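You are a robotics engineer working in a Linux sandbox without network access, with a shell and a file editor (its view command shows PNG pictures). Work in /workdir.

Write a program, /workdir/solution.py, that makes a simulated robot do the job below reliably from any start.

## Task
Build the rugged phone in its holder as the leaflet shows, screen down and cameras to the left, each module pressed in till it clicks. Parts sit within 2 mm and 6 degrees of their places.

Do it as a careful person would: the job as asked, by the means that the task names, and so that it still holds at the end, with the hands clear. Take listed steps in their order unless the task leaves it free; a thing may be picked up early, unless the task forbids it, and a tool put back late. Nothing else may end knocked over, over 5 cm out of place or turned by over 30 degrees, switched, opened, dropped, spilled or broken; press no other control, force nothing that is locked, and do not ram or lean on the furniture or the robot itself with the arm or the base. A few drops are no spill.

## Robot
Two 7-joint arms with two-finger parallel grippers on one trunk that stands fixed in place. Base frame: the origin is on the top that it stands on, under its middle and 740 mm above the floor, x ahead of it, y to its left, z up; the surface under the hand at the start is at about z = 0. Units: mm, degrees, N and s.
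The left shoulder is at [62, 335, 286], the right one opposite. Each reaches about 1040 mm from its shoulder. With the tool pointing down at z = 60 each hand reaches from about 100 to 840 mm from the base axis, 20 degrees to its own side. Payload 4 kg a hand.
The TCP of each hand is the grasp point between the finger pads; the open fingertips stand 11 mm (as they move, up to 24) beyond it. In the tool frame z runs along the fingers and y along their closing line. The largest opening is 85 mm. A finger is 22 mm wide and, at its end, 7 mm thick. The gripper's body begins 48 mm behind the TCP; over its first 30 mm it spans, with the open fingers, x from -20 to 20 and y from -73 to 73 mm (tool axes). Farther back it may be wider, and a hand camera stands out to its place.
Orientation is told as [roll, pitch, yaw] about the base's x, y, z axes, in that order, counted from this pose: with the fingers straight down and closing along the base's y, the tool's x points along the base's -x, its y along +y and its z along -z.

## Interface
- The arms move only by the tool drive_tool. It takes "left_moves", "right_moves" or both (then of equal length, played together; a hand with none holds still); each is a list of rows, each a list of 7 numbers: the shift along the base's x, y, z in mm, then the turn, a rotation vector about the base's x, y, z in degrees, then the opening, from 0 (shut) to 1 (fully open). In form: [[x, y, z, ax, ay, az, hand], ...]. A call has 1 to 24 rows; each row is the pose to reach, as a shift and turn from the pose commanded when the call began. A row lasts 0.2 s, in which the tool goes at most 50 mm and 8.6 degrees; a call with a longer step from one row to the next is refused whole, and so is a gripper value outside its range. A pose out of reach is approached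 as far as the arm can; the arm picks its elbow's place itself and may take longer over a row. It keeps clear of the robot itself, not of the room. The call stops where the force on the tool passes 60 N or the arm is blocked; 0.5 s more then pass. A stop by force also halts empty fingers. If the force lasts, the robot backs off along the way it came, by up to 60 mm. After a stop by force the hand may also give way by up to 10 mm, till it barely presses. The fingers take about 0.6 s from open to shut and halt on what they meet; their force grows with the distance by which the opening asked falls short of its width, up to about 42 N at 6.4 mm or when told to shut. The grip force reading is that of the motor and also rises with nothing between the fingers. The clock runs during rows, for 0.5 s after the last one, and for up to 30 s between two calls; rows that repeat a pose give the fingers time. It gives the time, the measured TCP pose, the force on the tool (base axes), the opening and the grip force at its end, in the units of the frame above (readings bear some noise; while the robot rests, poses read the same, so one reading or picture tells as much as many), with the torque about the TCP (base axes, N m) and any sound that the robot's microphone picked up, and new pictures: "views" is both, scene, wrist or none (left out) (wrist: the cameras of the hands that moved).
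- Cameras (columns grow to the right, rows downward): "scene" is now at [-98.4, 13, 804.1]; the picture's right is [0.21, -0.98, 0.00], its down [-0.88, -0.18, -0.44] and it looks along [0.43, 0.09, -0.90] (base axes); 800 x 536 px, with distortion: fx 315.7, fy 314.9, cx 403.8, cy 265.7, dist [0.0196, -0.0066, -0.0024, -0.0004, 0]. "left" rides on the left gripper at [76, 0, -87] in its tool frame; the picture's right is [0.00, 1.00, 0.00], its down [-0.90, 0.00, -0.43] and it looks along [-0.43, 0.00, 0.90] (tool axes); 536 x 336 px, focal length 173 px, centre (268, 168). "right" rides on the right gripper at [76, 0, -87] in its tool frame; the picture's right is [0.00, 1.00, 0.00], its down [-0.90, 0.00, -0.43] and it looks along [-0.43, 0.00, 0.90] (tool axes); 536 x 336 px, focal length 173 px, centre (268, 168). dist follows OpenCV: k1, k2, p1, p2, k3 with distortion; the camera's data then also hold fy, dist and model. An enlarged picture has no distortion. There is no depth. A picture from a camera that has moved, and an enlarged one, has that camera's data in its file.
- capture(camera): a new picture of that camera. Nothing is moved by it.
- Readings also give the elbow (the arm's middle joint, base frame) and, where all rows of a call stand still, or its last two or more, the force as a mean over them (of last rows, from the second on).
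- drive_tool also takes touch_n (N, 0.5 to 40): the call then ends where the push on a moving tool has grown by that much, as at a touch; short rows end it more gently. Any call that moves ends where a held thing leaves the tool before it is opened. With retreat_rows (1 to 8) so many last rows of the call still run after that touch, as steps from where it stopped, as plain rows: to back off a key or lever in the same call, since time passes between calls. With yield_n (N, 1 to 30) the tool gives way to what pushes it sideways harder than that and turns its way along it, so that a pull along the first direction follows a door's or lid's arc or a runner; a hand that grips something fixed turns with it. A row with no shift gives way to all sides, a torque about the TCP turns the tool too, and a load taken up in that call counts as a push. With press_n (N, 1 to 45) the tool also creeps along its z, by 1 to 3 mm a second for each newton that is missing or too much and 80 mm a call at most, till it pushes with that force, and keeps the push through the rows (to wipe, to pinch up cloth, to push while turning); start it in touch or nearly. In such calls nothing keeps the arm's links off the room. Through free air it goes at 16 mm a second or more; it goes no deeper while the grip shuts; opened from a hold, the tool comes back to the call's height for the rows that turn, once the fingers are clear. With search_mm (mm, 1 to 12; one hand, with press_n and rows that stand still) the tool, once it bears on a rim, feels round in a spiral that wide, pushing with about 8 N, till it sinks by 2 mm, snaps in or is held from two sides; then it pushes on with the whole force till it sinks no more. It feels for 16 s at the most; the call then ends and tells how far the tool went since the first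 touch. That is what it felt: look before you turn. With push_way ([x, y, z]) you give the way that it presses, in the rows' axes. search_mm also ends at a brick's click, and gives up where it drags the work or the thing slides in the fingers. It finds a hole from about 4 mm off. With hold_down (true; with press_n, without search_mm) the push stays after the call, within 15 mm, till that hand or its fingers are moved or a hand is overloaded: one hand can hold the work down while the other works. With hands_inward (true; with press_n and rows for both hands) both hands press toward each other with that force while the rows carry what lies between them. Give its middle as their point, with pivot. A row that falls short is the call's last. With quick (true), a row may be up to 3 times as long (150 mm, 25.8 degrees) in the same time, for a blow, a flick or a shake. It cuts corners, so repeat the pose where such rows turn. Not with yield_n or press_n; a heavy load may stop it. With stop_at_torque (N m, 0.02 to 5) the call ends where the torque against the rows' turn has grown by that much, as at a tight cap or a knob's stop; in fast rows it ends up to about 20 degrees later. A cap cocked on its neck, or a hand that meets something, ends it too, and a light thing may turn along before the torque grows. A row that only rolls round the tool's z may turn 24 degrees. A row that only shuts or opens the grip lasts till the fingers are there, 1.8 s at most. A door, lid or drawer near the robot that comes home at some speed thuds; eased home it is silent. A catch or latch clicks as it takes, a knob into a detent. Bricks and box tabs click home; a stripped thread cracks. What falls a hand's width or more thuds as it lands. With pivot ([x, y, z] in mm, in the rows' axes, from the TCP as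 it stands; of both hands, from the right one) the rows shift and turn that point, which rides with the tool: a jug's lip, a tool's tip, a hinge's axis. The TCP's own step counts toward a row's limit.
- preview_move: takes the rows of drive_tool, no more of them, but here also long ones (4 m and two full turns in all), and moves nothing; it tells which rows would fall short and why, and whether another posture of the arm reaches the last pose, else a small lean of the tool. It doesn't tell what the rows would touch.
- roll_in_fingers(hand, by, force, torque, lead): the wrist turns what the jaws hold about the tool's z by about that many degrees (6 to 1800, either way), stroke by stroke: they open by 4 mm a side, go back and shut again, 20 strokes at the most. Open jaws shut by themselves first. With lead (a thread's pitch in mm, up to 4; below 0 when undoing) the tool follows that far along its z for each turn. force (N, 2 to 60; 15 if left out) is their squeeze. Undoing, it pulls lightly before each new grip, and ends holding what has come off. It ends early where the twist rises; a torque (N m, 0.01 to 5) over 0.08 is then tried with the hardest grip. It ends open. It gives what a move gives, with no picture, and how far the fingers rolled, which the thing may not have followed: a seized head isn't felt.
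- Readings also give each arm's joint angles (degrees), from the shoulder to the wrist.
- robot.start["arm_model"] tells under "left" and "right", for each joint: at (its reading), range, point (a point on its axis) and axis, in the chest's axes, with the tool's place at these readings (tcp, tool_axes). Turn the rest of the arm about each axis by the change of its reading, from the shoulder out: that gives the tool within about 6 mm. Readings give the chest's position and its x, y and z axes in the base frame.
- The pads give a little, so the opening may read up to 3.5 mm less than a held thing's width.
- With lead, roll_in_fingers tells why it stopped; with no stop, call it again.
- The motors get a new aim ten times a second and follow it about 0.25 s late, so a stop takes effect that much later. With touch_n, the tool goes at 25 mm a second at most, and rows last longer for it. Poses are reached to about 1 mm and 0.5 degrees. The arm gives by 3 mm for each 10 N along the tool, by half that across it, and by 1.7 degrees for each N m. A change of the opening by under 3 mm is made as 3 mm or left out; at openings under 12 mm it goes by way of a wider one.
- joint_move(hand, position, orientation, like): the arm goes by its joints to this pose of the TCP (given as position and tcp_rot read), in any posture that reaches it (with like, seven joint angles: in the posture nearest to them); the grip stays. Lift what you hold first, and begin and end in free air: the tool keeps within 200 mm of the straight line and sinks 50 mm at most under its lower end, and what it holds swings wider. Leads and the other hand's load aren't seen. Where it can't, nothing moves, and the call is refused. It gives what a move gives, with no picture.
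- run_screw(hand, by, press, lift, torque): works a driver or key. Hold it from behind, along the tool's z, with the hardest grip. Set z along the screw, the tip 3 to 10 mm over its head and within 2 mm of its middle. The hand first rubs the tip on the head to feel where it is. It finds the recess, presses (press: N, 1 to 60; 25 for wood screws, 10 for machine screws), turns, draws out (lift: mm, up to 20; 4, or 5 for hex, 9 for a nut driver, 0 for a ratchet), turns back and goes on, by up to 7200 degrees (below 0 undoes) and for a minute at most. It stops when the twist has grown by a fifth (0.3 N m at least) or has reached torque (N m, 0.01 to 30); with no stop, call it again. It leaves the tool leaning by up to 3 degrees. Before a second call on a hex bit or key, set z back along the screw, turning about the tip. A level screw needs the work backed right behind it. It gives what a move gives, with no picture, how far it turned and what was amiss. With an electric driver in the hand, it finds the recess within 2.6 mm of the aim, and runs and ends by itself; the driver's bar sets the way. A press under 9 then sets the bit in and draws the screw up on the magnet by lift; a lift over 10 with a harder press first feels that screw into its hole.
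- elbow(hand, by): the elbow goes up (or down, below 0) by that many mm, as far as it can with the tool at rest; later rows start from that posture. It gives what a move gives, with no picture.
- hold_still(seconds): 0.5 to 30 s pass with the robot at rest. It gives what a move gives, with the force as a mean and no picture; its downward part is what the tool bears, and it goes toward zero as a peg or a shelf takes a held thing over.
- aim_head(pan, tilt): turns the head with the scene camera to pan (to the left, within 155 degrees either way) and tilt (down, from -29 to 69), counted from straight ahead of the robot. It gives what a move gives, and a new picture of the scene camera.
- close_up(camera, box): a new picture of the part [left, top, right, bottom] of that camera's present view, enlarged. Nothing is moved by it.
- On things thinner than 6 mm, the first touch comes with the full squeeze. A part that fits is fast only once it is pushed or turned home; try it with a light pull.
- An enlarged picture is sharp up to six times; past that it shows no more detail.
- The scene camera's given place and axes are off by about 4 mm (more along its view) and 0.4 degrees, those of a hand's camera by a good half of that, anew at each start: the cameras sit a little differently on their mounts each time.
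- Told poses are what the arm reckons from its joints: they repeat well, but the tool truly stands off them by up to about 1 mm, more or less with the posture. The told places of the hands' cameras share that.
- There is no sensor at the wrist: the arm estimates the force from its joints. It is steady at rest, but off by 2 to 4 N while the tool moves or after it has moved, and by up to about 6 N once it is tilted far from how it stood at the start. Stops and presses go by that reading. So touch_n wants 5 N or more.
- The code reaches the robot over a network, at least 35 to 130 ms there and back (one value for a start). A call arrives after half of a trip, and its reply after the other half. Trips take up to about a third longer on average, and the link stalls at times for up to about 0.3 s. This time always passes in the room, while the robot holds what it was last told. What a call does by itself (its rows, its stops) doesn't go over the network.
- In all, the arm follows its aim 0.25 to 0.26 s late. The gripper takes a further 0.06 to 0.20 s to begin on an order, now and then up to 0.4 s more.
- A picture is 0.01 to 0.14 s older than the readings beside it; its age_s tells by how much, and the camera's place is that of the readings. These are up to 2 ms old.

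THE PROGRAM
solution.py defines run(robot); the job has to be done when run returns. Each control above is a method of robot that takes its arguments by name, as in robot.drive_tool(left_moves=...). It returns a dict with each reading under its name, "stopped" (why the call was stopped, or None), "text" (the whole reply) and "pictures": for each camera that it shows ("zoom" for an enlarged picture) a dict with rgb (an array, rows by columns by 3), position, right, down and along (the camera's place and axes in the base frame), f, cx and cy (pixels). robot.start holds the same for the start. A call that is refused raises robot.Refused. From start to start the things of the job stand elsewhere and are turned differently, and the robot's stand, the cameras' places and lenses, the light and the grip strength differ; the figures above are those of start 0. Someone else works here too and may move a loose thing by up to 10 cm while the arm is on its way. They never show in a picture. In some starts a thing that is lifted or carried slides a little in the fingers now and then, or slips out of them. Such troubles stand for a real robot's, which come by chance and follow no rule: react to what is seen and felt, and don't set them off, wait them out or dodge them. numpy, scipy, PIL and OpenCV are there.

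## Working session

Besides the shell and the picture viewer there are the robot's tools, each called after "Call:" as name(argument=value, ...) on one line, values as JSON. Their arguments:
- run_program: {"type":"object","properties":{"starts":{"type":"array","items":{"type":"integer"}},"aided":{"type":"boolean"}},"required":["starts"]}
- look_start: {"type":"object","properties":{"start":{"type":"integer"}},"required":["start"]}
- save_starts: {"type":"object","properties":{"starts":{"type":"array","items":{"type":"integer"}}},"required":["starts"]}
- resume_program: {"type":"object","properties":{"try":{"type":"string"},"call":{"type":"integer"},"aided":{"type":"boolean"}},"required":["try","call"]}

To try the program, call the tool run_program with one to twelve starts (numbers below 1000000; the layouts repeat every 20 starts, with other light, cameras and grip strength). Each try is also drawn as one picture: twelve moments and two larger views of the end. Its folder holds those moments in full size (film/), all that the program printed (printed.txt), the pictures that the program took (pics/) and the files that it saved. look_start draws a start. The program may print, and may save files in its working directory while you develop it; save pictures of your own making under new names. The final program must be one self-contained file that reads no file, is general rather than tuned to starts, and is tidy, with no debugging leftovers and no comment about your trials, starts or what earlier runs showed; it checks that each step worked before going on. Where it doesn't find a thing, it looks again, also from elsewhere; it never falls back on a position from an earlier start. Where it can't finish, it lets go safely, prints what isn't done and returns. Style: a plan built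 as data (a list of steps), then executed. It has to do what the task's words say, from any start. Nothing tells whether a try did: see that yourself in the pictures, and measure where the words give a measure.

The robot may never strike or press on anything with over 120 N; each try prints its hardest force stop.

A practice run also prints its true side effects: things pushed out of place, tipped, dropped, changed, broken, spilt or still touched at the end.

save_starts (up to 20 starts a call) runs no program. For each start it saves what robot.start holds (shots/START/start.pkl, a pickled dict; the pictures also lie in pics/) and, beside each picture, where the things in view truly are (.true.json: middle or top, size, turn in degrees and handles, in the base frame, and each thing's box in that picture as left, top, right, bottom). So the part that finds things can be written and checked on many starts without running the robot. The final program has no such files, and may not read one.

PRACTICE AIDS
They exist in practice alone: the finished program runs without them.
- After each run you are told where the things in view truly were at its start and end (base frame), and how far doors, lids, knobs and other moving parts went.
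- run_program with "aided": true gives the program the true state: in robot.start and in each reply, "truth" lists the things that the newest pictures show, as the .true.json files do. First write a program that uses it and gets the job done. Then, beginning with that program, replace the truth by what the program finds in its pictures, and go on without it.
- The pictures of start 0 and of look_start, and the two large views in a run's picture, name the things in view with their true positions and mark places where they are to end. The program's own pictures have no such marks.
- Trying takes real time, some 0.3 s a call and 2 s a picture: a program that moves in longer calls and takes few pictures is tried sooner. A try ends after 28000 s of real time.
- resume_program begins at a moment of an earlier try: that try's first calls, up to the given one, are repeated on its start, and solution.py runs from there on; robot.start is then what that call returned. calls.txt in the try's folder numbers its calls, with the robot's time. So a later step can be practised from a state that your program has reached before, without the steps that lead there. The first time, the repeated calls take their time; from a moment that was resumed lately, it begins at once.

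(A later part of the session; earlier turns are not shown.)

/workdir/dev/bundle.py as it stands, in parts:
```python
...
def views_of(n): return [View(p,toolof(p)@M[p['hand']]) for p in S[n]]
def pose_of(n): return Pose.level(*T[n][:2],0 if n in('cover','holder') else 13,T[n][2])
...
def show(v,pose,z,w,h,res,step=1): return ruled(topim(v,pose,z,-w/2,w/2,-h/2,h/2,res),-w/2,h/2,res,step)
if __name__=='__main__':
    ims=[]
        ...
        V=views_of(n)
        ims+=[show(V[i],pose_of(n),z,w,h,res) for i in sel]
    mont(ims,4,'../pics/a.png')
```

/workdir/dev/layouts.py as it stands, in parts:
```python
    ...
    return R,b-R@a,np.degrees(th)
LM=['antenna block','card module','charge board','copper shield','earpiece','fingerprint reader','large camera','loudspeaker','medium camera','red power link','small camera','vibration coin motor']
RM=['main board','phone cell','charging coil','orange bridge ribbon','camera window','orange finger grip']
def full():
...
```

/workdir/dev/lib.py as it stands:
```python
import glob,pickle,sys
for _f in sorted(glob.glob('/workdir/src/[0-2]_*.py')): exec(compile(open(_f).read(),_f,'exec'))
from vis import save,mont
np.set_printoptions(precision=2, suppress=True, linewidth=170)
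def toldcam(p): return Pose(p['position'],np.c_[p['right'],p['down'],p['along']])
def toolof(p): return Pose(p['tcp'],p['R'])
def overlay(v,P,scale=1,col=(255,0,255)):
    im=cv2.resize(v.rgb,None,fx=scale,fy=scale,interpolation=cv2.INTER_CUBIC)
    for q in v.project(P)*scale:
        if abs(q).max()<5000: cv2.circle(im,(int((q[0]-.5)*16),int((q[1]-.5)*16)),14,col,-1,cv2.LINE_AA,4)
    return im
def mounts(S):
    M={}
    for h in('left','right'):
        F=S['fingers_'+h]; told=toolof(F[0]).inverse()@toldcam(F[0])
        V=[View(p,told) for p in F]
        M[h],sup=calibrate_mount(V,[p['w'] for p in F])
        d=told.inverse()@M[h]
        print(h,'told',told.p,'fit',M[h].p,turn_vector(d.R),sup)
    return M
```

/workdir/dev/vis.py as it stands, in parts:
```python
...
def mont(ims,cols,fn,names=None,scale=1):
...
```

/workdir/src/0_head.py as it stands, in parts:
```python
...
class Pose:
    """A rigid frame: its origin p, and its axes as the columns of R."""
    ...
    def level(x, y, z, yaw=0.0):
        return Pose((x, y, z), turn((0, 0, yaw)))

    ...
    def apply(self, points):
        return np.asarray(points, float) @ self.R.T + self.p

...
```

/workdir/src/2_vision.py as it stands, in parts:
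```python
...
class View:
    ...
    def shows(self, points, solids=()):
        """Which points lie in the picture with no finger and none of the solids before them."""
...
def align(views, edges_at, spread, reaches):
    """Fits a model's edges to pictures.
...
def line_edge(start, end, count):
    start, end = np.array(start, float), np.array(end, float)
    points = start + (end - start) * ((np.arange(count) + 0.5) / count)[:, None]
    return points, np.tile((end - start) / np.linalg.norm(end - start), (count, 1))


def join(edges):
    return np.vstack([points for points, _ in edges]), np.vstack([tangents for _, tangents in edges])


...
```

View /workdir/pics/a.png

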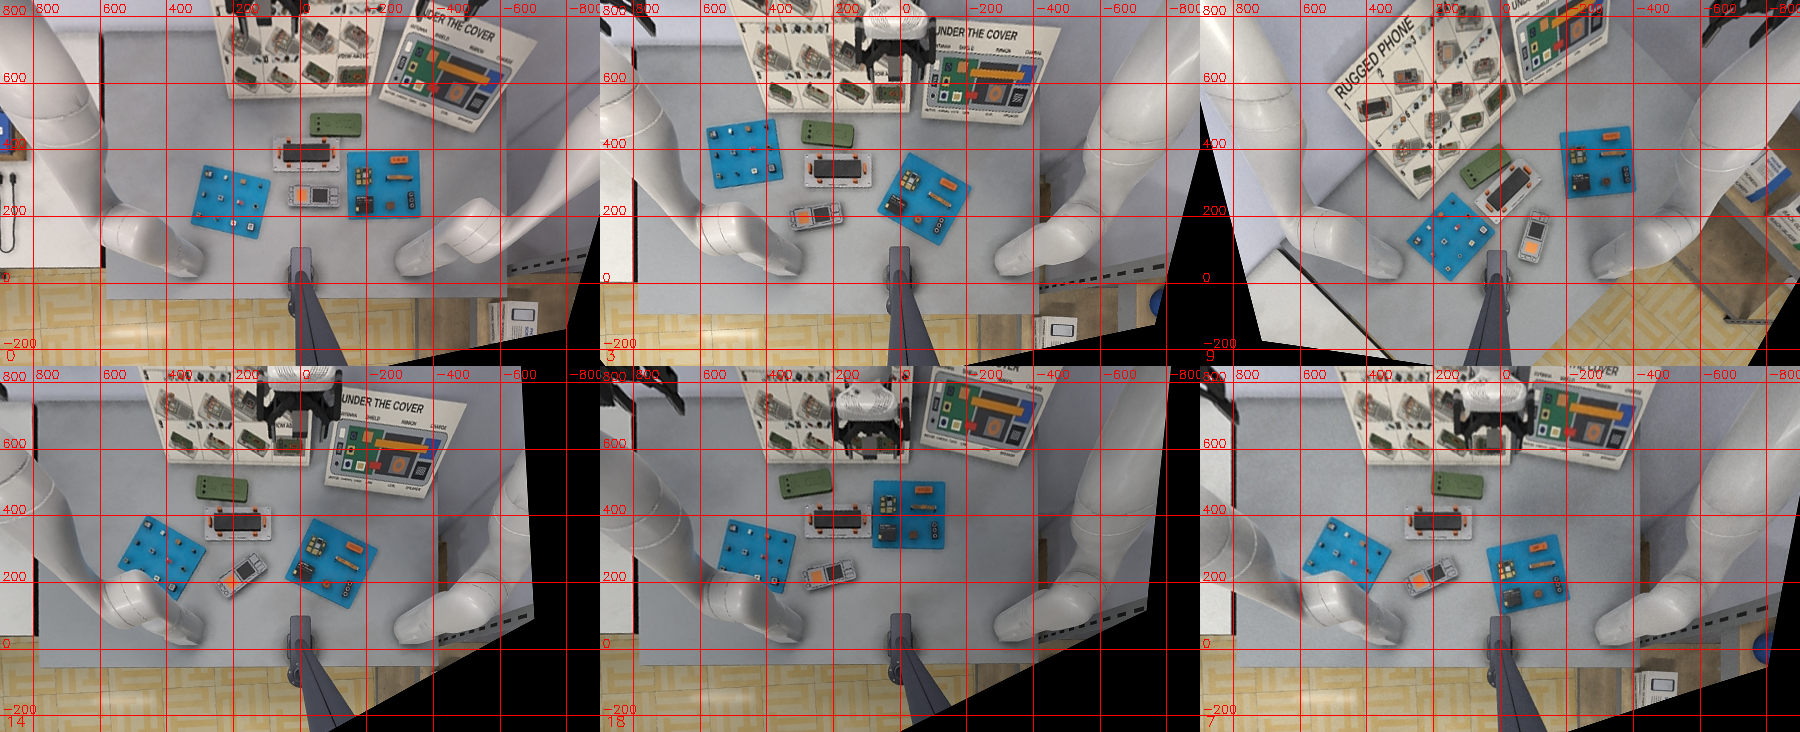

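```bash
cd /workdir/dev; sed -i 's/ims+=\[show(V\[i\],pose_of(n),z,w,h,res) for i in sel\]/ims+=[show(V[i%len(V)],pose_of(n),z,w,h,res) for i in sel]; print(n,[pose_of(n).inverse().apply(v.camera.p).round() for v in V])/' bundle.py; python bundle.py
```

```text
left told [ 75.3   0.6 -87.7] fit [ 75.56   2.1  -90.57] [-0.1   0.04  0.07] 1.0
right told [ 76.15   0.72 -88.03] fit [ 77.03  -0.24 -86.54] [ 0.42 -0.11 -0.09] 0.9962962962962963
charge [array([-70., -30., 125.]), array([ -2., -74., 126.]), array([ 68., -34., 125.])]
link [array([-67., -36., 125.]), array([  4., -75., 126.]), array([ 70., -28., 125.]), array([  1., -26., 126.])]
cell [array([-73., -25., 116.]), array([  2., -77., 115.]), array([ 76., -15., 116.]), array([ -0., -27., 115.])]
coil [array([-74., -21., 115.]), array([ -2., -77., 116.]), array([ 74., -19., 116.]), array([ -0., -28., 115.])]
```

View /workdir/pics/a.png

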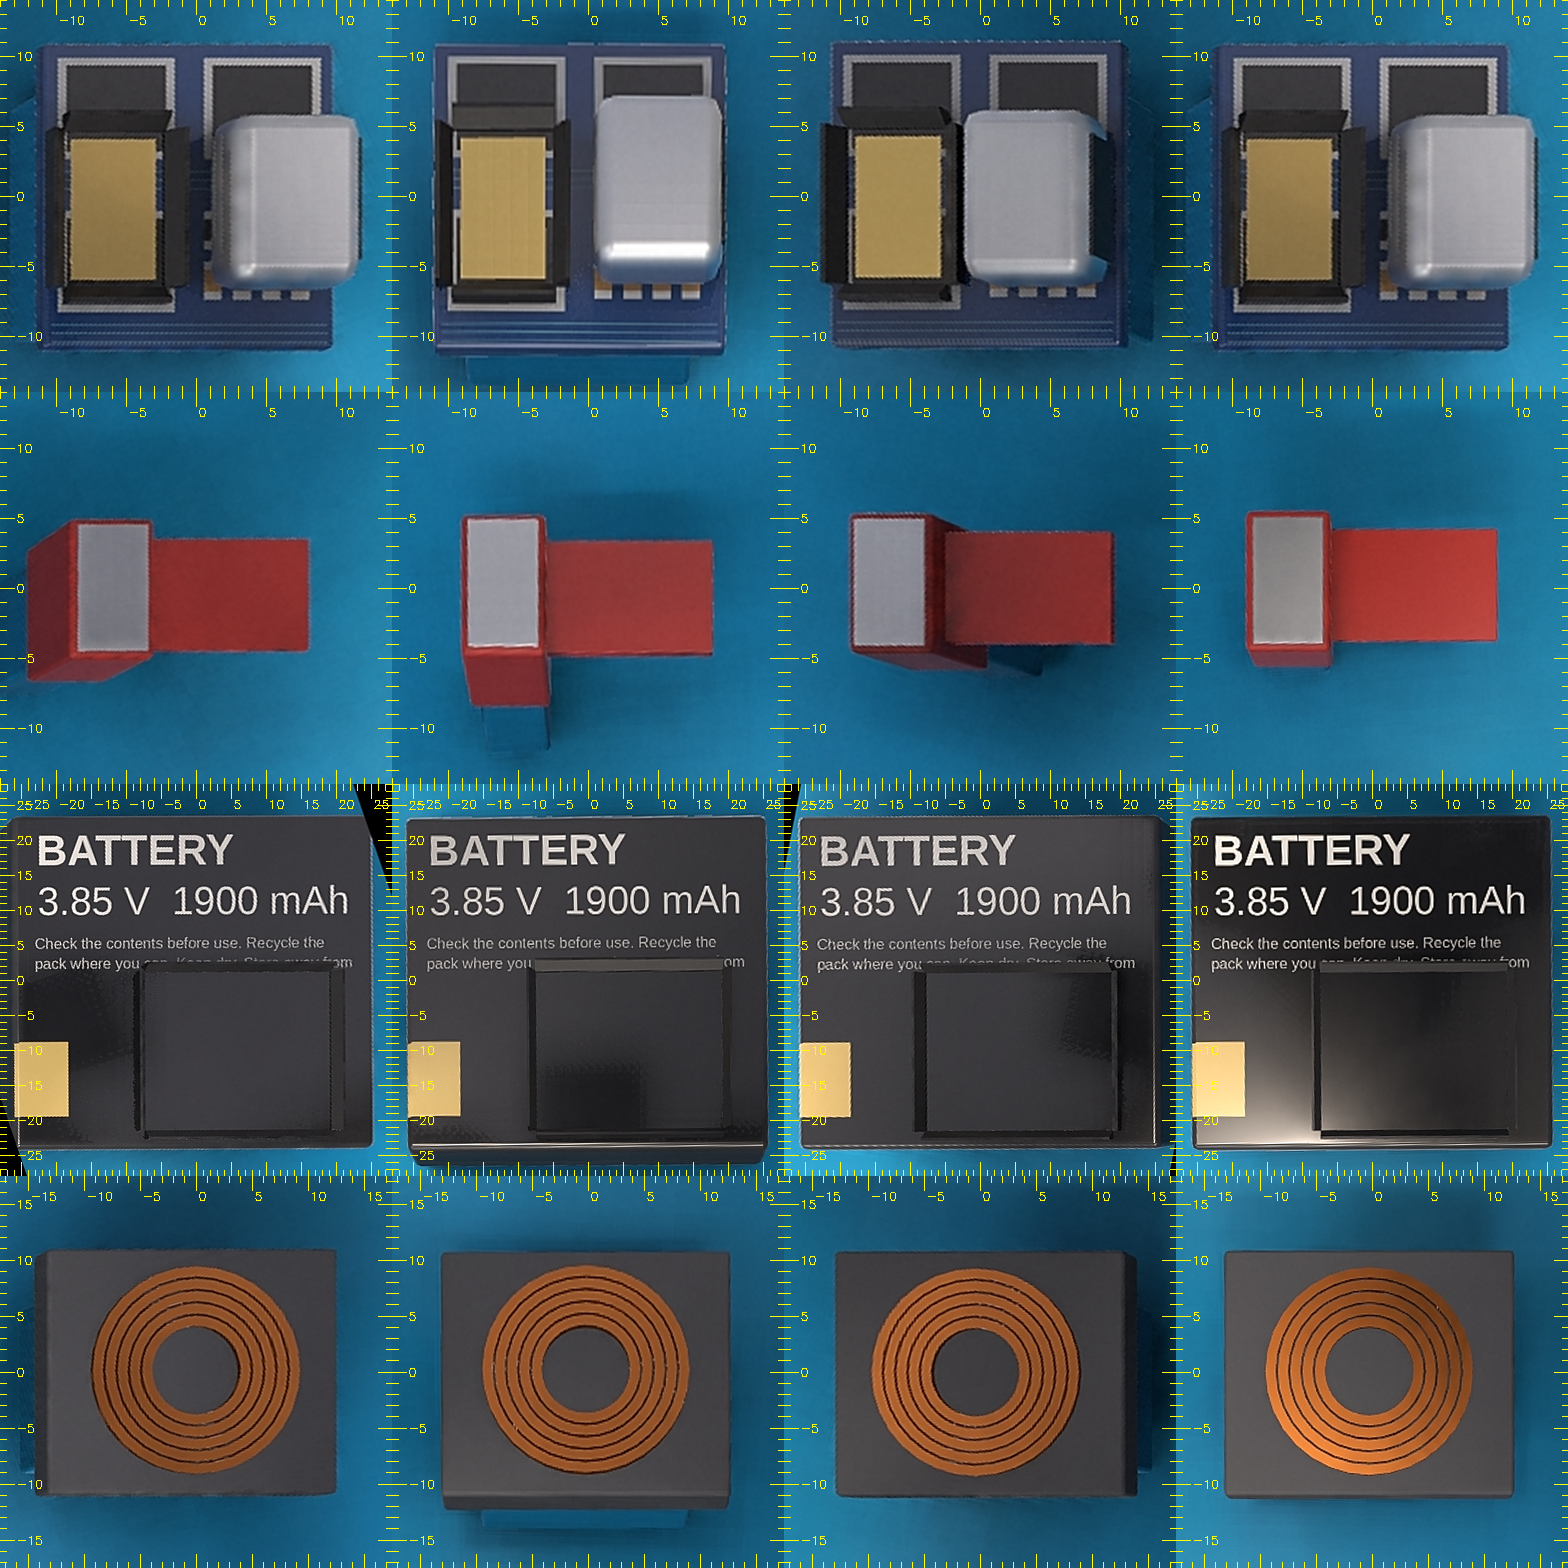

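```bash
cd /workdir/src; cat > 3_parts.py <<'EOF'
# ---------------------------------------------------------------- what the parts look like

SILVER, GREY, DARK, BLACK = (170, 172, 182), (135, 135, 145), (58, 58, 64), (30, 30, 32)
WHITE, CREAM, GOLD, COPPER = (225, 225, 220), (210, 205, 180), (190, 155, 80), (195, 125, 70)
ORANGE, RED, LENS = (210, 120, 55), (165, 45, 42), (32, 36, 80)
OLIVE, GREEN, BLUE = (85, 108, 62), (55, 90, 72), (45, 65, 115)


@dataclass(frozen=True)
class Face:
    """A level rectangle or disc on a part. With a depth it is the top of a solid."""
    u: float
    v: float
    z: float
    length: float
    width: float
    colour: tuple = None
    depth: float = 0.0
    corner: float = 0.5
    sharp: bool = True

    @property
    def is_disc(self):
        return self.width == 0

    @property
    def half(self):
        return np.array([self.length, self.width or self.length]) / 2

    def outline(self):
        if self.is_disc:
            angle = np.linspace(0, 2 * np.pi, 48, endpoint=False)
            unit = np.c_[np.cos(angle), np.sin(angle)]
        else:
            unit = np.array([(-1, -1), (1, -1), (1, 1), (-1, 1)])
        return unit * self.half + (self.u, self.v)

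    def edges(self):
        middle = np.array([self.u, self.v, self.z])
        if self.is_disc:
            angle = np.linspace(0, 2 * np.pi, int(8 + 2 * self.length), endpoint=False)
            cos, sin = np.cos(angle), np.sin(angle)
            return middle + self.length / 2 * np.c_[cos, sin, 0 * cos], np.c_[-sin, cos, 0 * cos]
        edges = []
        for along, across in (np.eye(3)[:2], np.eye(3)[1::-1]):
            run, offset = self.half @ along[:2] - self.corner, self.half @ across[:2] * across
            if run > 0.6:
                edges += [line_edge(middle + side * offset - run * along, middle + side * offset + run * along,
                                    int(2.5 * np.sqrt(run)) + 1) for side in (-1, 1)]
        return join(edges)

    def solid(self):
        half = np.r_[self.half * (0.85 if self.is_disc else 1.0), self.depth / 2]
        return Pose((self.u, self.v, self.z - self.depth / 2)), half


def disc(u, v, z, diameter, colour=None, **more):
    return Face(u, v, z, diameter, 0, colour, **more)


def stripes(count, pitch, z, length, width, colour):
    return [Face(0, (k - (count - 1) / 2) * pitch, z, length, width, colour) for k in range(count)]


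def lens(v, z, ring, glass, pupil):
    return [disc(0, v, z, ring, SILVER), disc(0, v, z, glass, BLACK), disc(0, v, z, pupil, LENS)]


def camera_faces(size, height, top, colour):
    return [Face(0, 0, height, size, size, colour, height), disc(0, 0, top, 0.78 * size, BLACK, sharp=False),
            *lens(0, top, 0.686 * size, 0.492 * size, 0.214 * size)]


def pad(u, v, length, width, colour=GOLD, rim=BLACK):
    """A seat on a circuit board: a flat pad inside a rim."""
    return [Face(u, v, 2, length + 3, width + 3, rim, sharp=False), Face(u, v, 2, length, width, colour)]


def pocket(u, v, length, width):
    """A seat on the frame's floor."""
    return [Face(u, v, 4, length + 3.4, width and width + 3.4, BLACK, sharp=False),
            Face(u, v, 4.2, length + 0.5, width and width + 0.5, GREY)]


FACES = {
    "holder": [Face(0, 0, 6, 190, 100, SILVER, corner=8, sharp=False), Face(0, 0, 20, 136, 48, DARK, 14, 2),
               *[Face(80 * side, 0, 25, 7, 27, ORANGE, sharp=False) for side in (-1, 1)],
               *[Face(52 * end, 36 * side, 25, 12, 7, ORANGE, sharp=False) for end in (-1, 1) for side in (-1, 1)]],
    "frame": [Face(0, 0, 4, 152, 64, GREY, 4, 11), *pocket(-67.5, 17.5, 8, 11), *pocket(-67.5, 0, 8, 14),
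              *pocket(-67.5, -18, 9, 0), *pocket(-35.5, 0, 48, 52), *pocket(18, 0, 52, 48),
              *pocket(58.5, 13, 21, 22), *pocket(58.5, -13, 21, 22),
              Face(-35.5, 0, 4, 30, 34, ORANGE), Face(18, 0, 4, 44, 40, DARK)],
    "antenna": [Face(0, 0, 5, 8, 11, CREAM, 5, 1), *stripes(3, 3, 5, 6, 1.3, GOLD)],
    "earpiece": [Face(0, 0, 5, 8, 14, DARK, 5, 1), Face(0, 0, 5, 6, 11, SILVER), *stripes(5, 1.8, 5, 4, 1, BLACK)],
    "motor": [disc(0, 0, 4, 9, SILVER, depth=4), disc(0, 0, 4, 6.9, DARK)],
    "board": [Face(0, 0, 2, 48, 52, GREEN, 2, 1), *pad(-15.5, 16, 9, 9), *pad(-15.5, 0, 11, 11),
              *pad(-15.5, -17, 13, 13), *pad(4, 17, 14, 12, DARK, SILVER), *pad(4, -17, 14, 12, GOLD, SILVER),
              *pad(19, 12, 6, 10), *pad(19, -14, 6, 10), Face(4, 1, 6, 14, 13, SILVER, 4, 1)],
    "speaker": [Face(0, 0, 6, 21, 22, DARK, 6, 3), Face(0, 0, 6, 15, 17, SILVER, corner=2),
                *stripes(7, 1.86, 6, 10, 1, BLACK)],
    "charge": [Face(0, 0, 2, 21, 22, BLUE, 2, 1), *pad(-5.5, -1, 6, 10),
               Face(5.5, 0, 5, 9, 11, SILVER, 3, sharp=False)],
    "card": [Face(0, 0, 4, 14, 12, WHITE, 4, 1), Face(0, 0, 4, 9, 7, GOLD), *stripes(3, 2.33, 4, 9, 0.4, BLACK)],
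    "shield": [Face(0, 0, 4, 14, 12, COPPER, 4, 1),
               *[disc(4 * end, 3 * side, 4, 1.2, BLACK) for end in (-1, 1) for side in (-1, 1)]],
    "small": camera_faces(9, 5, 6, DARK),
    "medium": camera_faces(11, 5.5, 6.7, GOLD),
    "large": camera_faces(13, 6, 7.2, SILVER),
    "cell": [Face(0, 0, 6, 52, 48, DARK, 6, 2), Face(-22, -14, 6, 7.5, 10.6, GOLD),
             Face(6, -10, 6.2, 26.5, 22.5), Face(-9, 18.7, 6, 28, 4.4, GREY, sharp=False),
             Face(0, 11.5, 6, 44, 4, (100, 100, 102), sharp=False)],
    "ribbon": [Face(0, 0, 6, 64, 9, ORANGE), Face(0, 0, 8, 14, 9, ORANGE, 2.5),
               *[Face(34.75 * end, 0, 7, 6, 10, DARK, 7) for end in (-1, 1)],
               *[Face(34.75 * end, 0, 7, 5, 9, SILVER) for end in (-1, 1)]],
    "link": [Face(3, 0, 5.5, 12, 8, RED, 1), Face(-6, 0, 7, 6, 10, RED, 7, sharp=False), Face(-6, 0, 7, 5, 9, SILVER)],
    "coil": [Face(0, 0, 2.5, 26, 22, DARK, 2.5, 1), disc(0, 0, 3, 18.35, ORANGE), disc(0, 0, 3, 7.84, DARK)],
    "cover": [Face(0, 0, 12, 152, 64, OLIVE, 12, 11), disc(-51, 16, 12, 7.6, DARK), disc(-51, 0, 12, 9.3, DARK),
              disc(-51, -17, 12, 10.9, DARK), Face(-51, 0, 12.2, 18.5, 50.5), disc(-24, 0, 12.2, 12.5),
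              Face(28, 0, 12.2, 50.5, 18.5)],
    "grip": [Face(0, 0, 4, 50, 18, ORANGE, 4, 4), *stripes(4, 2.5, 4, 36, 1.3, DARK)],
    "reader": [disc(0, 0, 4, 12, GOLD, depth=4), disc(0, 0, 4, 10, BLACK)],
    "window": [Face(0, 0, 4, 18, 50, DARK, 4, 4), *[face for v in (-16.5, 0, 16.5) for face in lens(v, 4, 10.8, 7.8, 3.3)]],
}


EOF
cd ../dev; sed -i 's/\[0-2\]_/[0-3]_/' lib.py; cat > b2.py <<'EOF'
from bundle import *
import dataclasses
KEY={'earpiece':'ear'}
def refine(name,V,pose0,verbose=True):
    F=[f for f in FACES[name] if f.sharp]
    nv=len(V)
    solids=[(pose0@f.solid()[0],f.solid()[1]-.15) for f in FACES[name] if f.depth]
    E0=[f.edges() for f in F]; P0,T0=join(E0); idx=np.concatenate([np.full(len(e[0]),i) for i,e in enumerate(E0)])
    mid=np.array([[f.u,f.v,f.z] for f in F])[idx]; half=np.array([f.half for f in F])[idx]; isd=np.array([f.is_disc for f in F])[idx]
    vis=[v.shows(pose0.apply(P0),solids) for v in V]
    def edges_at(x,pose0=None):
        pose=base@Pose.level(*x[:4]); d=x[4+3*nv:].reshape(-1,5)[idx]
        sz=np.c_[d[:,3],np.where(isd,d[:,3],d[:,4])]
        P=P0+d[:,:3]; P[:,:2]+=(P0-mid)[:,:2]/half*sz/2
        return [(pose.apply(P[m])+x[4+3*i:7+3*i],T0[m]@pose.R.T) for i,m in enumerate(vis)]
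    base=pose0
    # coarse shift per view
    sp=np.r_[2,2,.5,2,np.full(3*nv,.25),np.tile([1e-3]*5,len(F))]
    def rigid(x): return edges_at(np.r_[x,np.zeros(5*len(F))])
    best=None
    for du in (-.8,0,.8):
      for dv in (-.8,0,.8):
        base=pose0@Pose((du,dv,0))
        x,s=align(V,lambda x:edges_at(np.r_[x,np.zeros(3*nv+5*len(F))]),sp[:4],(4,2))
        if best is None or s>best[0]: best=(s,base@Pose.level(*x))
    base=best[1]
    sp[4+3*nv:]=np.tile([.3,.3,.5,.5,.5],len(F))
    x,s=align(V,edges_at,sp,(3,2,2))
    d=x[4+3*nv:].reshape(-1,5); pose=base@Pose.level(*x[:4])
    print(name,'support',round(s,2),'pose',pose.p,round(pose.yaw,2),'view rms',x[4:4+3*nv].reshape(-1,3).std(0))
    for f,e in zip(F,d): print('    ',np.array([f.u,f.v,f.z,f.length,f.width]),'->',np.array([f.u,f.v,f.z,f.length,f.width])+e*[1,1,1,1,not f.is_disc]+[0,0,pose.p[2]-pose0.p[2],0,0])
    return pose,[overlay(v,e[0]) for v,e in zip(V,edges_at(x))]
if __name__=='__main__':
    ims=[]
    for n in sys.argv[1:]:
        k=KEY.get(n,n)
        pose,o=refine(n,views_of(k),pose_of(k)); ims+=o[1:2]
    mont(ims,3,'../pics/a.png')
EOF
time python b2.py antenna earpiece motor speaker charge card shield small medium large link reader
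```

```text
left told [ 75.3   0.6 -87.7] fit [ 75.56   2.1  -90.57] [-0.1   0.04  0.07] 1.0
right told [ 76.15   0.72 -88.03] fit [ 77.03  -0.24 -86.54] [ 0.42 -0.11 -0.09] 0.9962962962962963
antenna support 0.99 pose [483.57 261.44  13.41] -101.04 view rms [0.03 0.05 0.02]
     [ 0  0  5  8 11] -> [-0.    0.    5.19  7.91 10.92]
     [ 0.  -3.   5.   6.   1.3] -> [-0.   -2.99  5.51  6.    1.3 ]
     [0.  0.  5.  6.  1.3] -> [-0.   -0.    5.5   6.    1.31]
     [0.  3.  5.  6.  1.3] -> [0.   2.99 5.5  6.   1.31]
earpiece support 0.96 pose [425.54 317.62  13.13] -101.51 view rms [0.1  0.16 0.02]
     [ 0  0  5  8 14] -> [ 0.02 -0.09  4.98  7.96 13.99]
     [ 0  0  5  6 11] -> [-0.02  0.02  5.02  6.04 11.05]
     [ 0.  -3.6  5.   4.   1. ] -> [ 0.   -3.59  5.19  4.    0.97]
     [ 0.  -1.8  5.   4.   1. ] -> [ 0.   -1.79  5.18  4.    0.98]
     [0. 0. 5. 4. 1.] -> [-0.    0.01  5.18  4.    0.98]
     [0.  1.8 5.  4.  1. ] -> [0.   1.83 5.14 4.   0.97]
     [0.  3.6 5.  4.  1. ] -> [-0.    3.62  5.17  4.    0.97]
motor support 1.0 pose [359.91 270.48  14.08] -99.0 view rms [0.07 0.14 0.05]
     [0 0 4 9 0] -> [ 0.   -0.    5.01  9.01  0.  ]
     [0.  0.  4.  6.9 0. ] -> [-0.    0.    5.15  6.86  0.  ]
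speaker support 0.98 pose [352.51 166.65  13.55] -92.67 view rms [0.03 0.05 0.03]
     [ 0  0  6 21 22] -> [ 0.   -0.12  5.79 20.62 21.71]
     [ 0  0  6 15 17] -> [-0.    0.01  6.63 15.06 17.05]
     [ 0.   -5.58  6.   10.    1.  ] -> [-0.   -5.54  6.64 10.    0.99]
     [ 0.   -3.72  6.   10.    1.  ] -> [-0.   -3.69  6.64 10.    1.01]
     [ 0.   -1.86  6.   10.    1.  ] -> [-0.   -1.84  6.63 10.    1.  ]
     [ 0.  0.  6. 10.  1.] -> [ 0.    0.01  6.64 10.    0.99]
     [ 0.    1.86  6.   10.    1.  ] -> [ 0.    1.87  6.63 10.    1.  ]
     [ 0.    3.72  6.   10.    1.  ] -> [ 0.    3.73  6.61 10.    1.  ]
     [ 0.    5.58  6.   10.    1.  ] -> [-0.    5.58  6.62 10.    1.  ]
charge support 0.91 pose [487.32 313.44  12.92] -89.8 view rms [0.09 0.1  0.03]
     [ 0  0  2 21 22] -> [-0.01 -0.02  1.8  20.61 21.81]
     [-5.5 -1.   2.   6.  10. ] -> [-5.49 -0.98  1.97  6.08 10.08]
card support 0.96 pose [356.61 218.6   13.28] -88.76 view rms [0.08 0.06 0.05]
     [ 0  0  4 14 12] -> [-0.01 -0.27  4.01 13.94 11.53]
     [0 0 4 9 7] -> [ 0.01 -0.18  4.27  9.05  6.43]
     [ 0.   -2.33  4.    9.    0.4 ] -> [ 0.   -2.18  4.41  9.    0.  ]
     [0.  0.  4.  9.  0.4] -> [0.   0.14 4.44 9.   0.  ]
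     [0.   2.33 4.   9.   0.4 ] -> [0.   2.49 4.38 9.   0.  ]
shield support 1.0 pose [479.64 209.6   13.2 ] -96.12 view rms [0.04 0.05 0.02]
     [ 0  0  4 14 12] -> [-0.01  0.04  4.   13.91 11.88]
     [-4.  -3.   4.   1.2  0. ] -> [-3.98 -3.    4.24  1.12  0.  ]
     [-4.   3.   4.   1.2  0. ] -> [-3.99  2.98  4.24  1.12  0.  ]
     [ 4.  -3.   4.   1.2  0. ] -> [ 3.99 -3.    4.26  1.11  0.  ]
     [4.  3.  4.  1.2 0. ] -> [3.99 2.98 4.27 1.12 0.  ]
small support 1.0 pose [476.06 157.7   13.72] -93.85 view rms [0.07 0.04 0.06]
     [0 0 5 9 9] -> [-0.   -0.06  5.49  8.83  8.93]
     [0.   0.   6.   6.17 0.  ] -> [0.01 0.02 6.76 6.19 0.  ]
     [0.   0.   6.   4.43 0.  ] -> [0.   0.02 6.79 4.41 0.  ]
     [0.   0.   6.   1.93 0.  ] -> [-0.01  0.02  6.84  1.89  0.  ]
medium support 0.97 pose [363.77 322.2   13.49] -101.66 view rms [0.11 0.06 0.07]
     [ 0.   0.   5.5 11.  11. ] -> [-0.04  0.02  5.84 10.88 10.88]
     [0.   0.   6.7  7.55 0.  ] -> [ 0.01 -0.    7.19  7.54  0.  ]
     [0.   0.   6.7  5.41 0.  ] -> [ 0.01 -0.01  7.22  5.39  0.  ]
     [0.   0.   6.7  2.35 0.  ] -> [ 0.02 -0.01  7.27  2.32  0.  ]
large support 0.97 pose [421.66 265.79  13.58] -95.32 view rms [0.11 0.03 0.08]
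     [ 0  0  6 13 13] -> [-0.03  0.03  6.45 12.87 12.83]
     [0.   0.   7.2  8.92 0.  ] -> [ 0.01 -0.01  7.79  8.88  0.  ]
     [0.  0.  7.2 6.4 0. ] -> [ 0.01 -0.01  7.82  6.36  0.  ]
     [0.   0.   7.2  2.78 0.  ] -> [ 0.01 -0.01  7.87  2.74  0.  ]
link support 0.96 pose [417.52 207.95  13.24] -94.54 view rms [0.2  0.06 0.08]
     [ 3.   0.   5.5 12.   8. ] -> [ 2.99 -0.    5.61 12.12  8.16]
     [-6  0  7  5  9] -> [-6.    0.    7.37  5.02  9.03]
reader support 1.0 pose [414.41 162.1   13.08] -100.0 view rms [0.11 0.08 0.03]
     [ 0  0  4 12  0] -> [-0.   -0.    4.03 12.03  0.  ]
     [ 0  0  4 10  0] -> [ 0.    0.    4.14 10.02  0.  ]
real	0m5.149s
user	0m6.587s
sys	0m0.172s
```

View /workdir/pics/a.png

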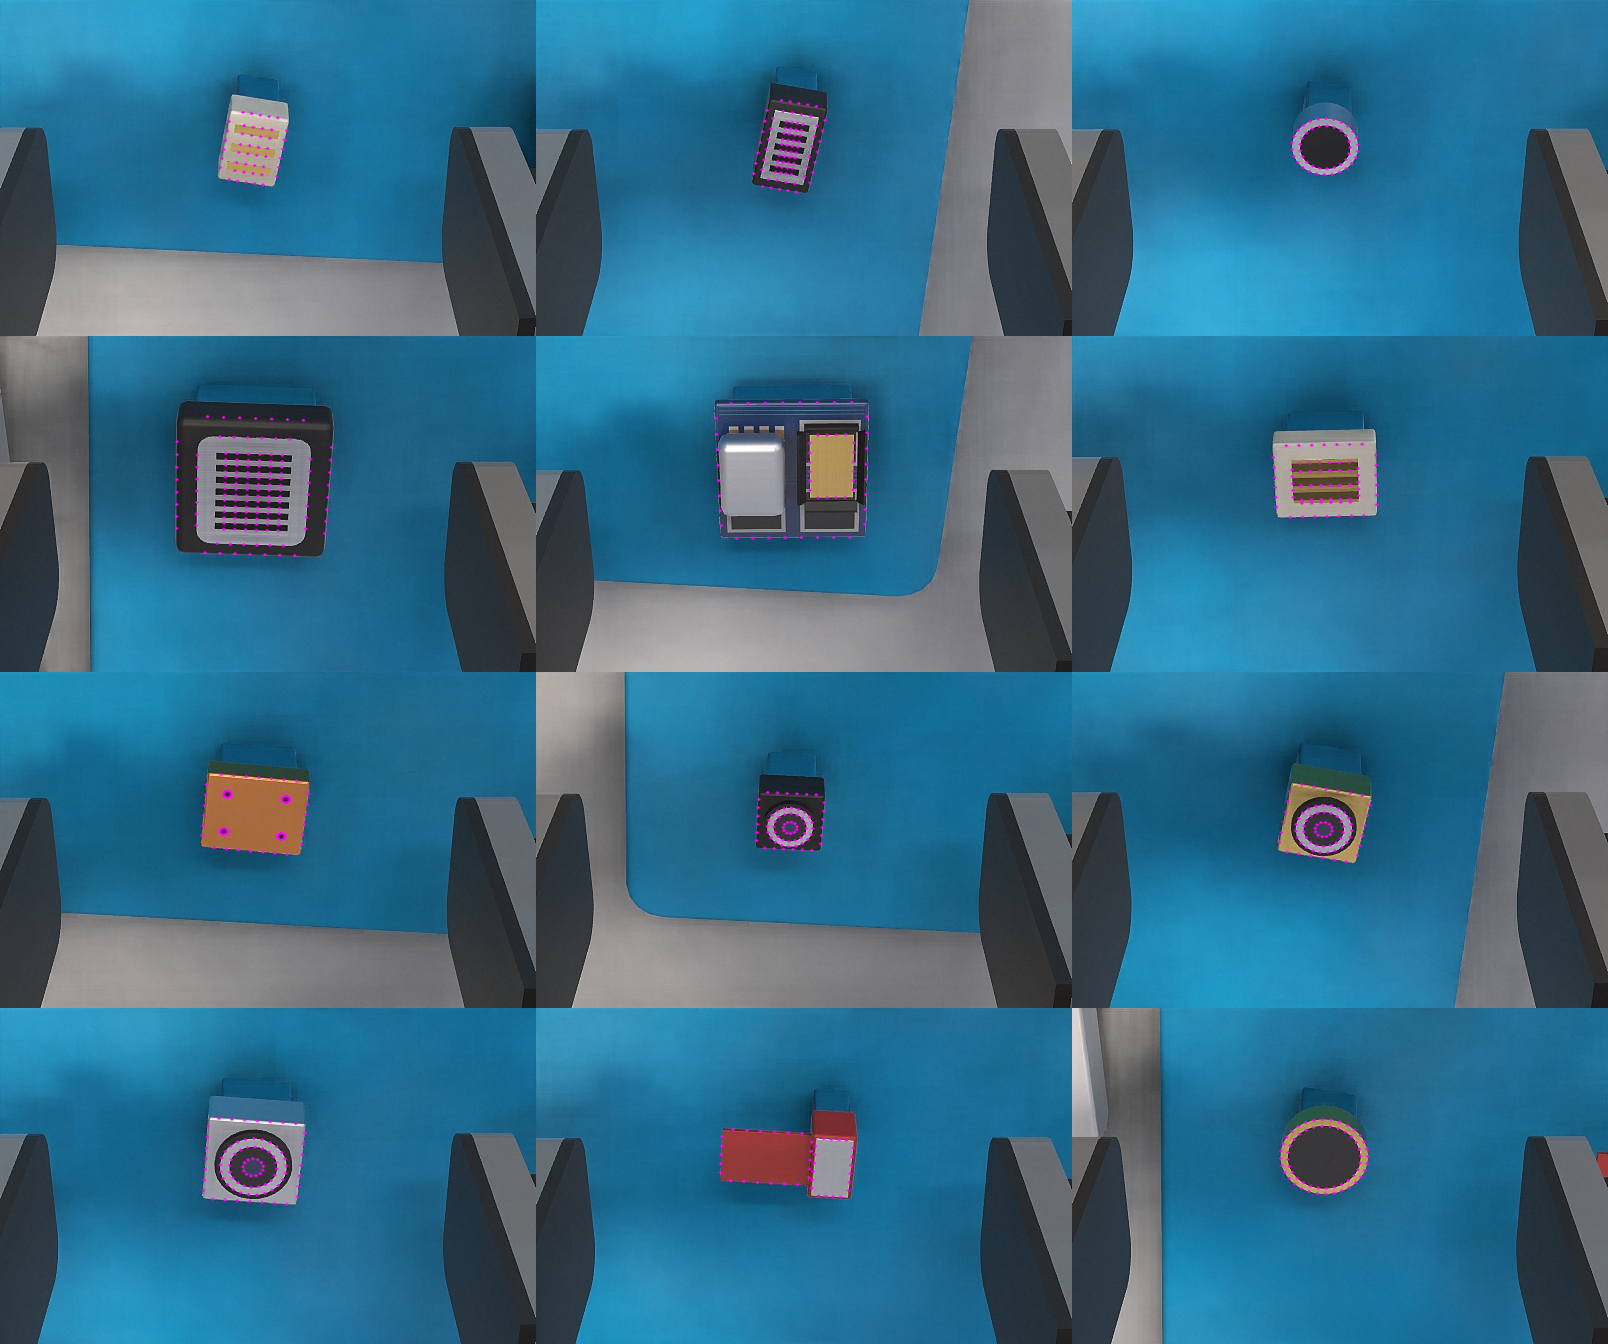

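```bash
cd /workdir/dev; sed -i 's/stripes(3, 2.33, 4, 9, 0.4, BLACK)/stripes(3, 2.33, 4, 9, 1.3, BLACK)/' ../src/3_parts.py; grep -h -o '"name": "vibration coin motor", [^}]*' ../shots/*/pics/*true.json | head -2;  grep -h -o '"name": "green back cover", [^}]*' ../shots/*/pics/*true.json | head -1; time python b2.py board cell coil ribbon window grip frame cover holder
```

```text
"name": "vibration coin motor", "centre": [216.0, 249.0, 15.0], "size": [9.0, 9.0, 4.0], "yaw": -62.0, "tilt": 0, "foot_top_z": [13.0, 17.0]
"name": "vibration coin motor", "centre": [216.0, 249.0, 15.0], "size": [9.0, 9.0, 4.0], "yaw": -62.0, "tilt": 0, "foot_top_z": [13.0, 17.0], "box": [529, 35, 536, 41]
"name": "green back cover", "centre": [460.0, -107.0, 7.0], "size": [152.0, 64.0, 13.0], "yaw": -91.0, "tilt": 0, "foot_top_z": [0.0, 13.0], "box": [144, 113, 224, 146]
left told [ 75.3   0.6 -87.7] fit [ 75.56   2.1  -90.57] [-0.1   0.04  0.07] 1.0
right told [ 76.15   0.72 -88.03] fit [ 77.03  -0.24 -86.54] [ 0.42 -0.11 -0.09] 0.9962962962962963
board support 0.9 pose [ 400.17 -191.72   12.88] -116.67 view rms [0.09 0.12 0.16]
     [ 0  0  2 48 52] -> [-0.    0.01  1.64 47.58 51.84]
     [-15.5  16.    2.    9.    9. ] -> [-15.44  15.98   1.84   9.18   9.16]
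     [-15.5   0.    2.   11.   11. ] -> [-15.45  -0.01   1.86  11.17  11.19]
     [-15.5 -17.    2.   13.   13. ] -> [-15.42 -16.96   1.92  13.19  13.11]
     [ 4 17  2 14 12] -> [ 3.98 17.11  1.9  14.69 12.31]
     [  4 -17   2  14  12] -> [  3.97 -16.81   1.88  13.97  12.28]
     [19 12  2  6 10] -> [18.96 11.94  1.86  6.22 10.17]
     [ 19 -14   2   6  10] -> [ 18.91 -13.95   1.91   6.22  10.09]
     [ 4  1  6 14 13] -> [ 3.99  0.71  6.22 13.85 13.47]
cell support 0.9 pose [ 325.78 -153.09   12.71] -118.06 view rms [0.08 0.08 0.05]
     [ 0  0  6 52 48] -> [ 0.   -0.03  5.48 51.58 47.77]
     [-22.  -14.    6.    7.5  10.6] -> [-21.96 -13.91   5.86   7.54  10.68]
     [  6.  -10.    6.2  26.5  22.5] -> [  5.95 -10.06   6.14  26.39  22.52]
coil support 0.97 pose [ 287.05 -218.6    13.4 ] -115.31 view rms [0.07 0.05 0.12]
     [ 0.   0.   2.5 26.  22. ] -> [ 0.   -0.09  2.82 25.91 22.08]
     [ 0.    0.    3.   18.35  0.  ] -> [-0.    0.04  3.45 18.35  0.  ]
     [0.   0.   3.   7.84 0.  ] -> [0.   0.05 3.45 7.85 0.  ]
ribbon support 0.93 pose [ 345.23 -280.35   13.02] -119.4 view rms [0.06 0.17 0.12]
     [ 0  0  6 64  9] -> [-0.07  0.08  5.65 63.82  9.18]
     [ 0  0  8 14  9] -> [-0.04 -0.07  7.7  13.89  9.17]
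     [-34.75   0.     7.     6.    10.  ] -> [-34.66  -0.24   7.28   5.03   9.66]
     [34.75  0.    7.    6.   10.  ] -> [34.81  0.08  7.17  5.45  9.06]
     [-34.75   0.     7.     5.     9.  ] -> [-34.66   0.07   7.27   5.02   9.03]
     [34.75  0.    7.    5.    9.  ] -> [34.62  0.08  7.17  5.06  9.05]
window support 1.0 pose [ 270.82 -280.13   13.7 ] -113.38 view rms [0.08 0.05 0.11]
     [ 0  0  4 18 50] -> [ 0.    0.    4.32 17.94 49.78]
     [  0.  -16.5   4.   10.8   0. ] -> [  0.01 -16.43   4.71  10.82   0.  ]
     [  0.  -16.5   4.    7.8   0. ] -> [  0.01 -16.44   4.75   7.74   0.  ]
     [  0.  -16.5   4.    3.3   0. ] -> [  0.01 -16.43   4.8    3.3    0.  ]
     [ 0.   0.   4.  10.8  0. ] -> [-0.01 -0.    4.71 10.81  0.  ]
     [0.  0.  4.  7.8 0. ] -> [-0.    0.    4.74  7.74  0.  ]
     [0.  0.  4.  3.3 0. ] -> [0.   0.01 4.77 3.3  0.  ]
     [ 0.  16.5  4.  10.8  0. ] -> [-0.01 16.43  4.69 10.81  0.  ]
     [ 0.  16.5  4.   7.8  0. ] -> [-0.01 16.44  4.73  7.73  0.  ]
     [ 0.  16.5  4.   3.3  0. ] -> [-0.02 16.42  4.81  3.29  0.  ]
grip support 0.97 pose [ 391.27 -304.22   13.97] -116.15 view rms [0.1  0.03 0.13]
     [ 0  0  4 50 18] -> [ 0.    0.01  4.76 49.82 17.91]
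     [ 0.   -3.75  4.   36.    1.3 ] -> [-0.   -3.74  4.97 36.    1.33]
     [ 0.   -1.25  4.   36.    1.3 ] -> [-0.   -1.25  4.97 36.    1.33]
     [ 0.    1.25  4.   36.    1.3 ] -> [-0.    1.25  4.96 36.    1.34]
     [ 0.    3.75  4.   36.    1.3 ] -> [-0.    3.74  4.95 36.    1.35]
frame support 0.97 pose [256.56  84.66  13.21] -93.94 view rms [0.12 0.11 0.12]
     [  0   0   4 152  64] -> [  0.01   0.01   3.96 151.77  63.84]
     [-67.5  17.5   4.2   8.5  11.5] -> [-67.47  17.47   4.48   8.2   11.34]
     [-67.5   0.    4.2   8.5  14.5] -> [-67.47   0.     4.46   8.23  14.44]
     [-67.5 -18.    4.2   9.5   0. ] -> [-67.45 -17.98   4.48   9.23   0.  ]
     [-35.5   0.    4.2  48.5  52.5] -> [-35.47  -0.04   4.48  48.26  52.33]
     [18.   0.   4.2 52.5 48.5] -> [17.97 -0.04  4.46 52.31 48.35]
     [58.5 13.   4.2 21.5 22.5] -> [58.45 13.    4.4  21.21 22.37]
     [ 58.5 -13.    4.2  21.5  22.5] -> [ 58.47 -12.97   4.39  21.21  22.5 ]
     [-35.5   0.    4.   30.   34. ] -> [-35.5    0.01   4.22  29.95  33.92]
     [18  0  4 44 40] -> [17.97  0.03  4.18 43.96 39.93]
cover support 0.9 pose [473.6    9.89  -0.03] -102.68 view rms [0.07 0.08 0.07]
     [  0   0  12 152  64] -> [ -0.01  -0.05  11.64 151.41  63.41]
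     [-51.   16.   12.    7.6   0. ] -> [-51.    15.92  12.12   7.55   0.  ]
     [-51.    0.   12.    9.3   0. ] -> [-51.01  -0.07  12.11   9.23   0.  ]
     [-51.  -17.   12.   10.9   0. ] -> [-51.02 -17.08  12.13  10.9    0.  ]
     [-51.    0.   12.2  18.5  50.5] -> [-51.02   0.1   12.14  18.35  50.74]
     [-24.    0.   12.2  12.5   0. ] -> [-23.85   0.12  11.86  12.93   0.  ]
     [28.   0.  12.2 50.5 18.5] -> [27.91  0.06 12.28 50.24 18.61]
holder support 0.96 pose [373.1   30.01  -0.21] -89.98 view rms [0.1  0.1  0.07]
     [  0   0  20 136  48] -> [ -0.    -0.    19.96 135.63  47.59]
real	0m10.978s
user	0m18.278s
sys	0m0.144s
```

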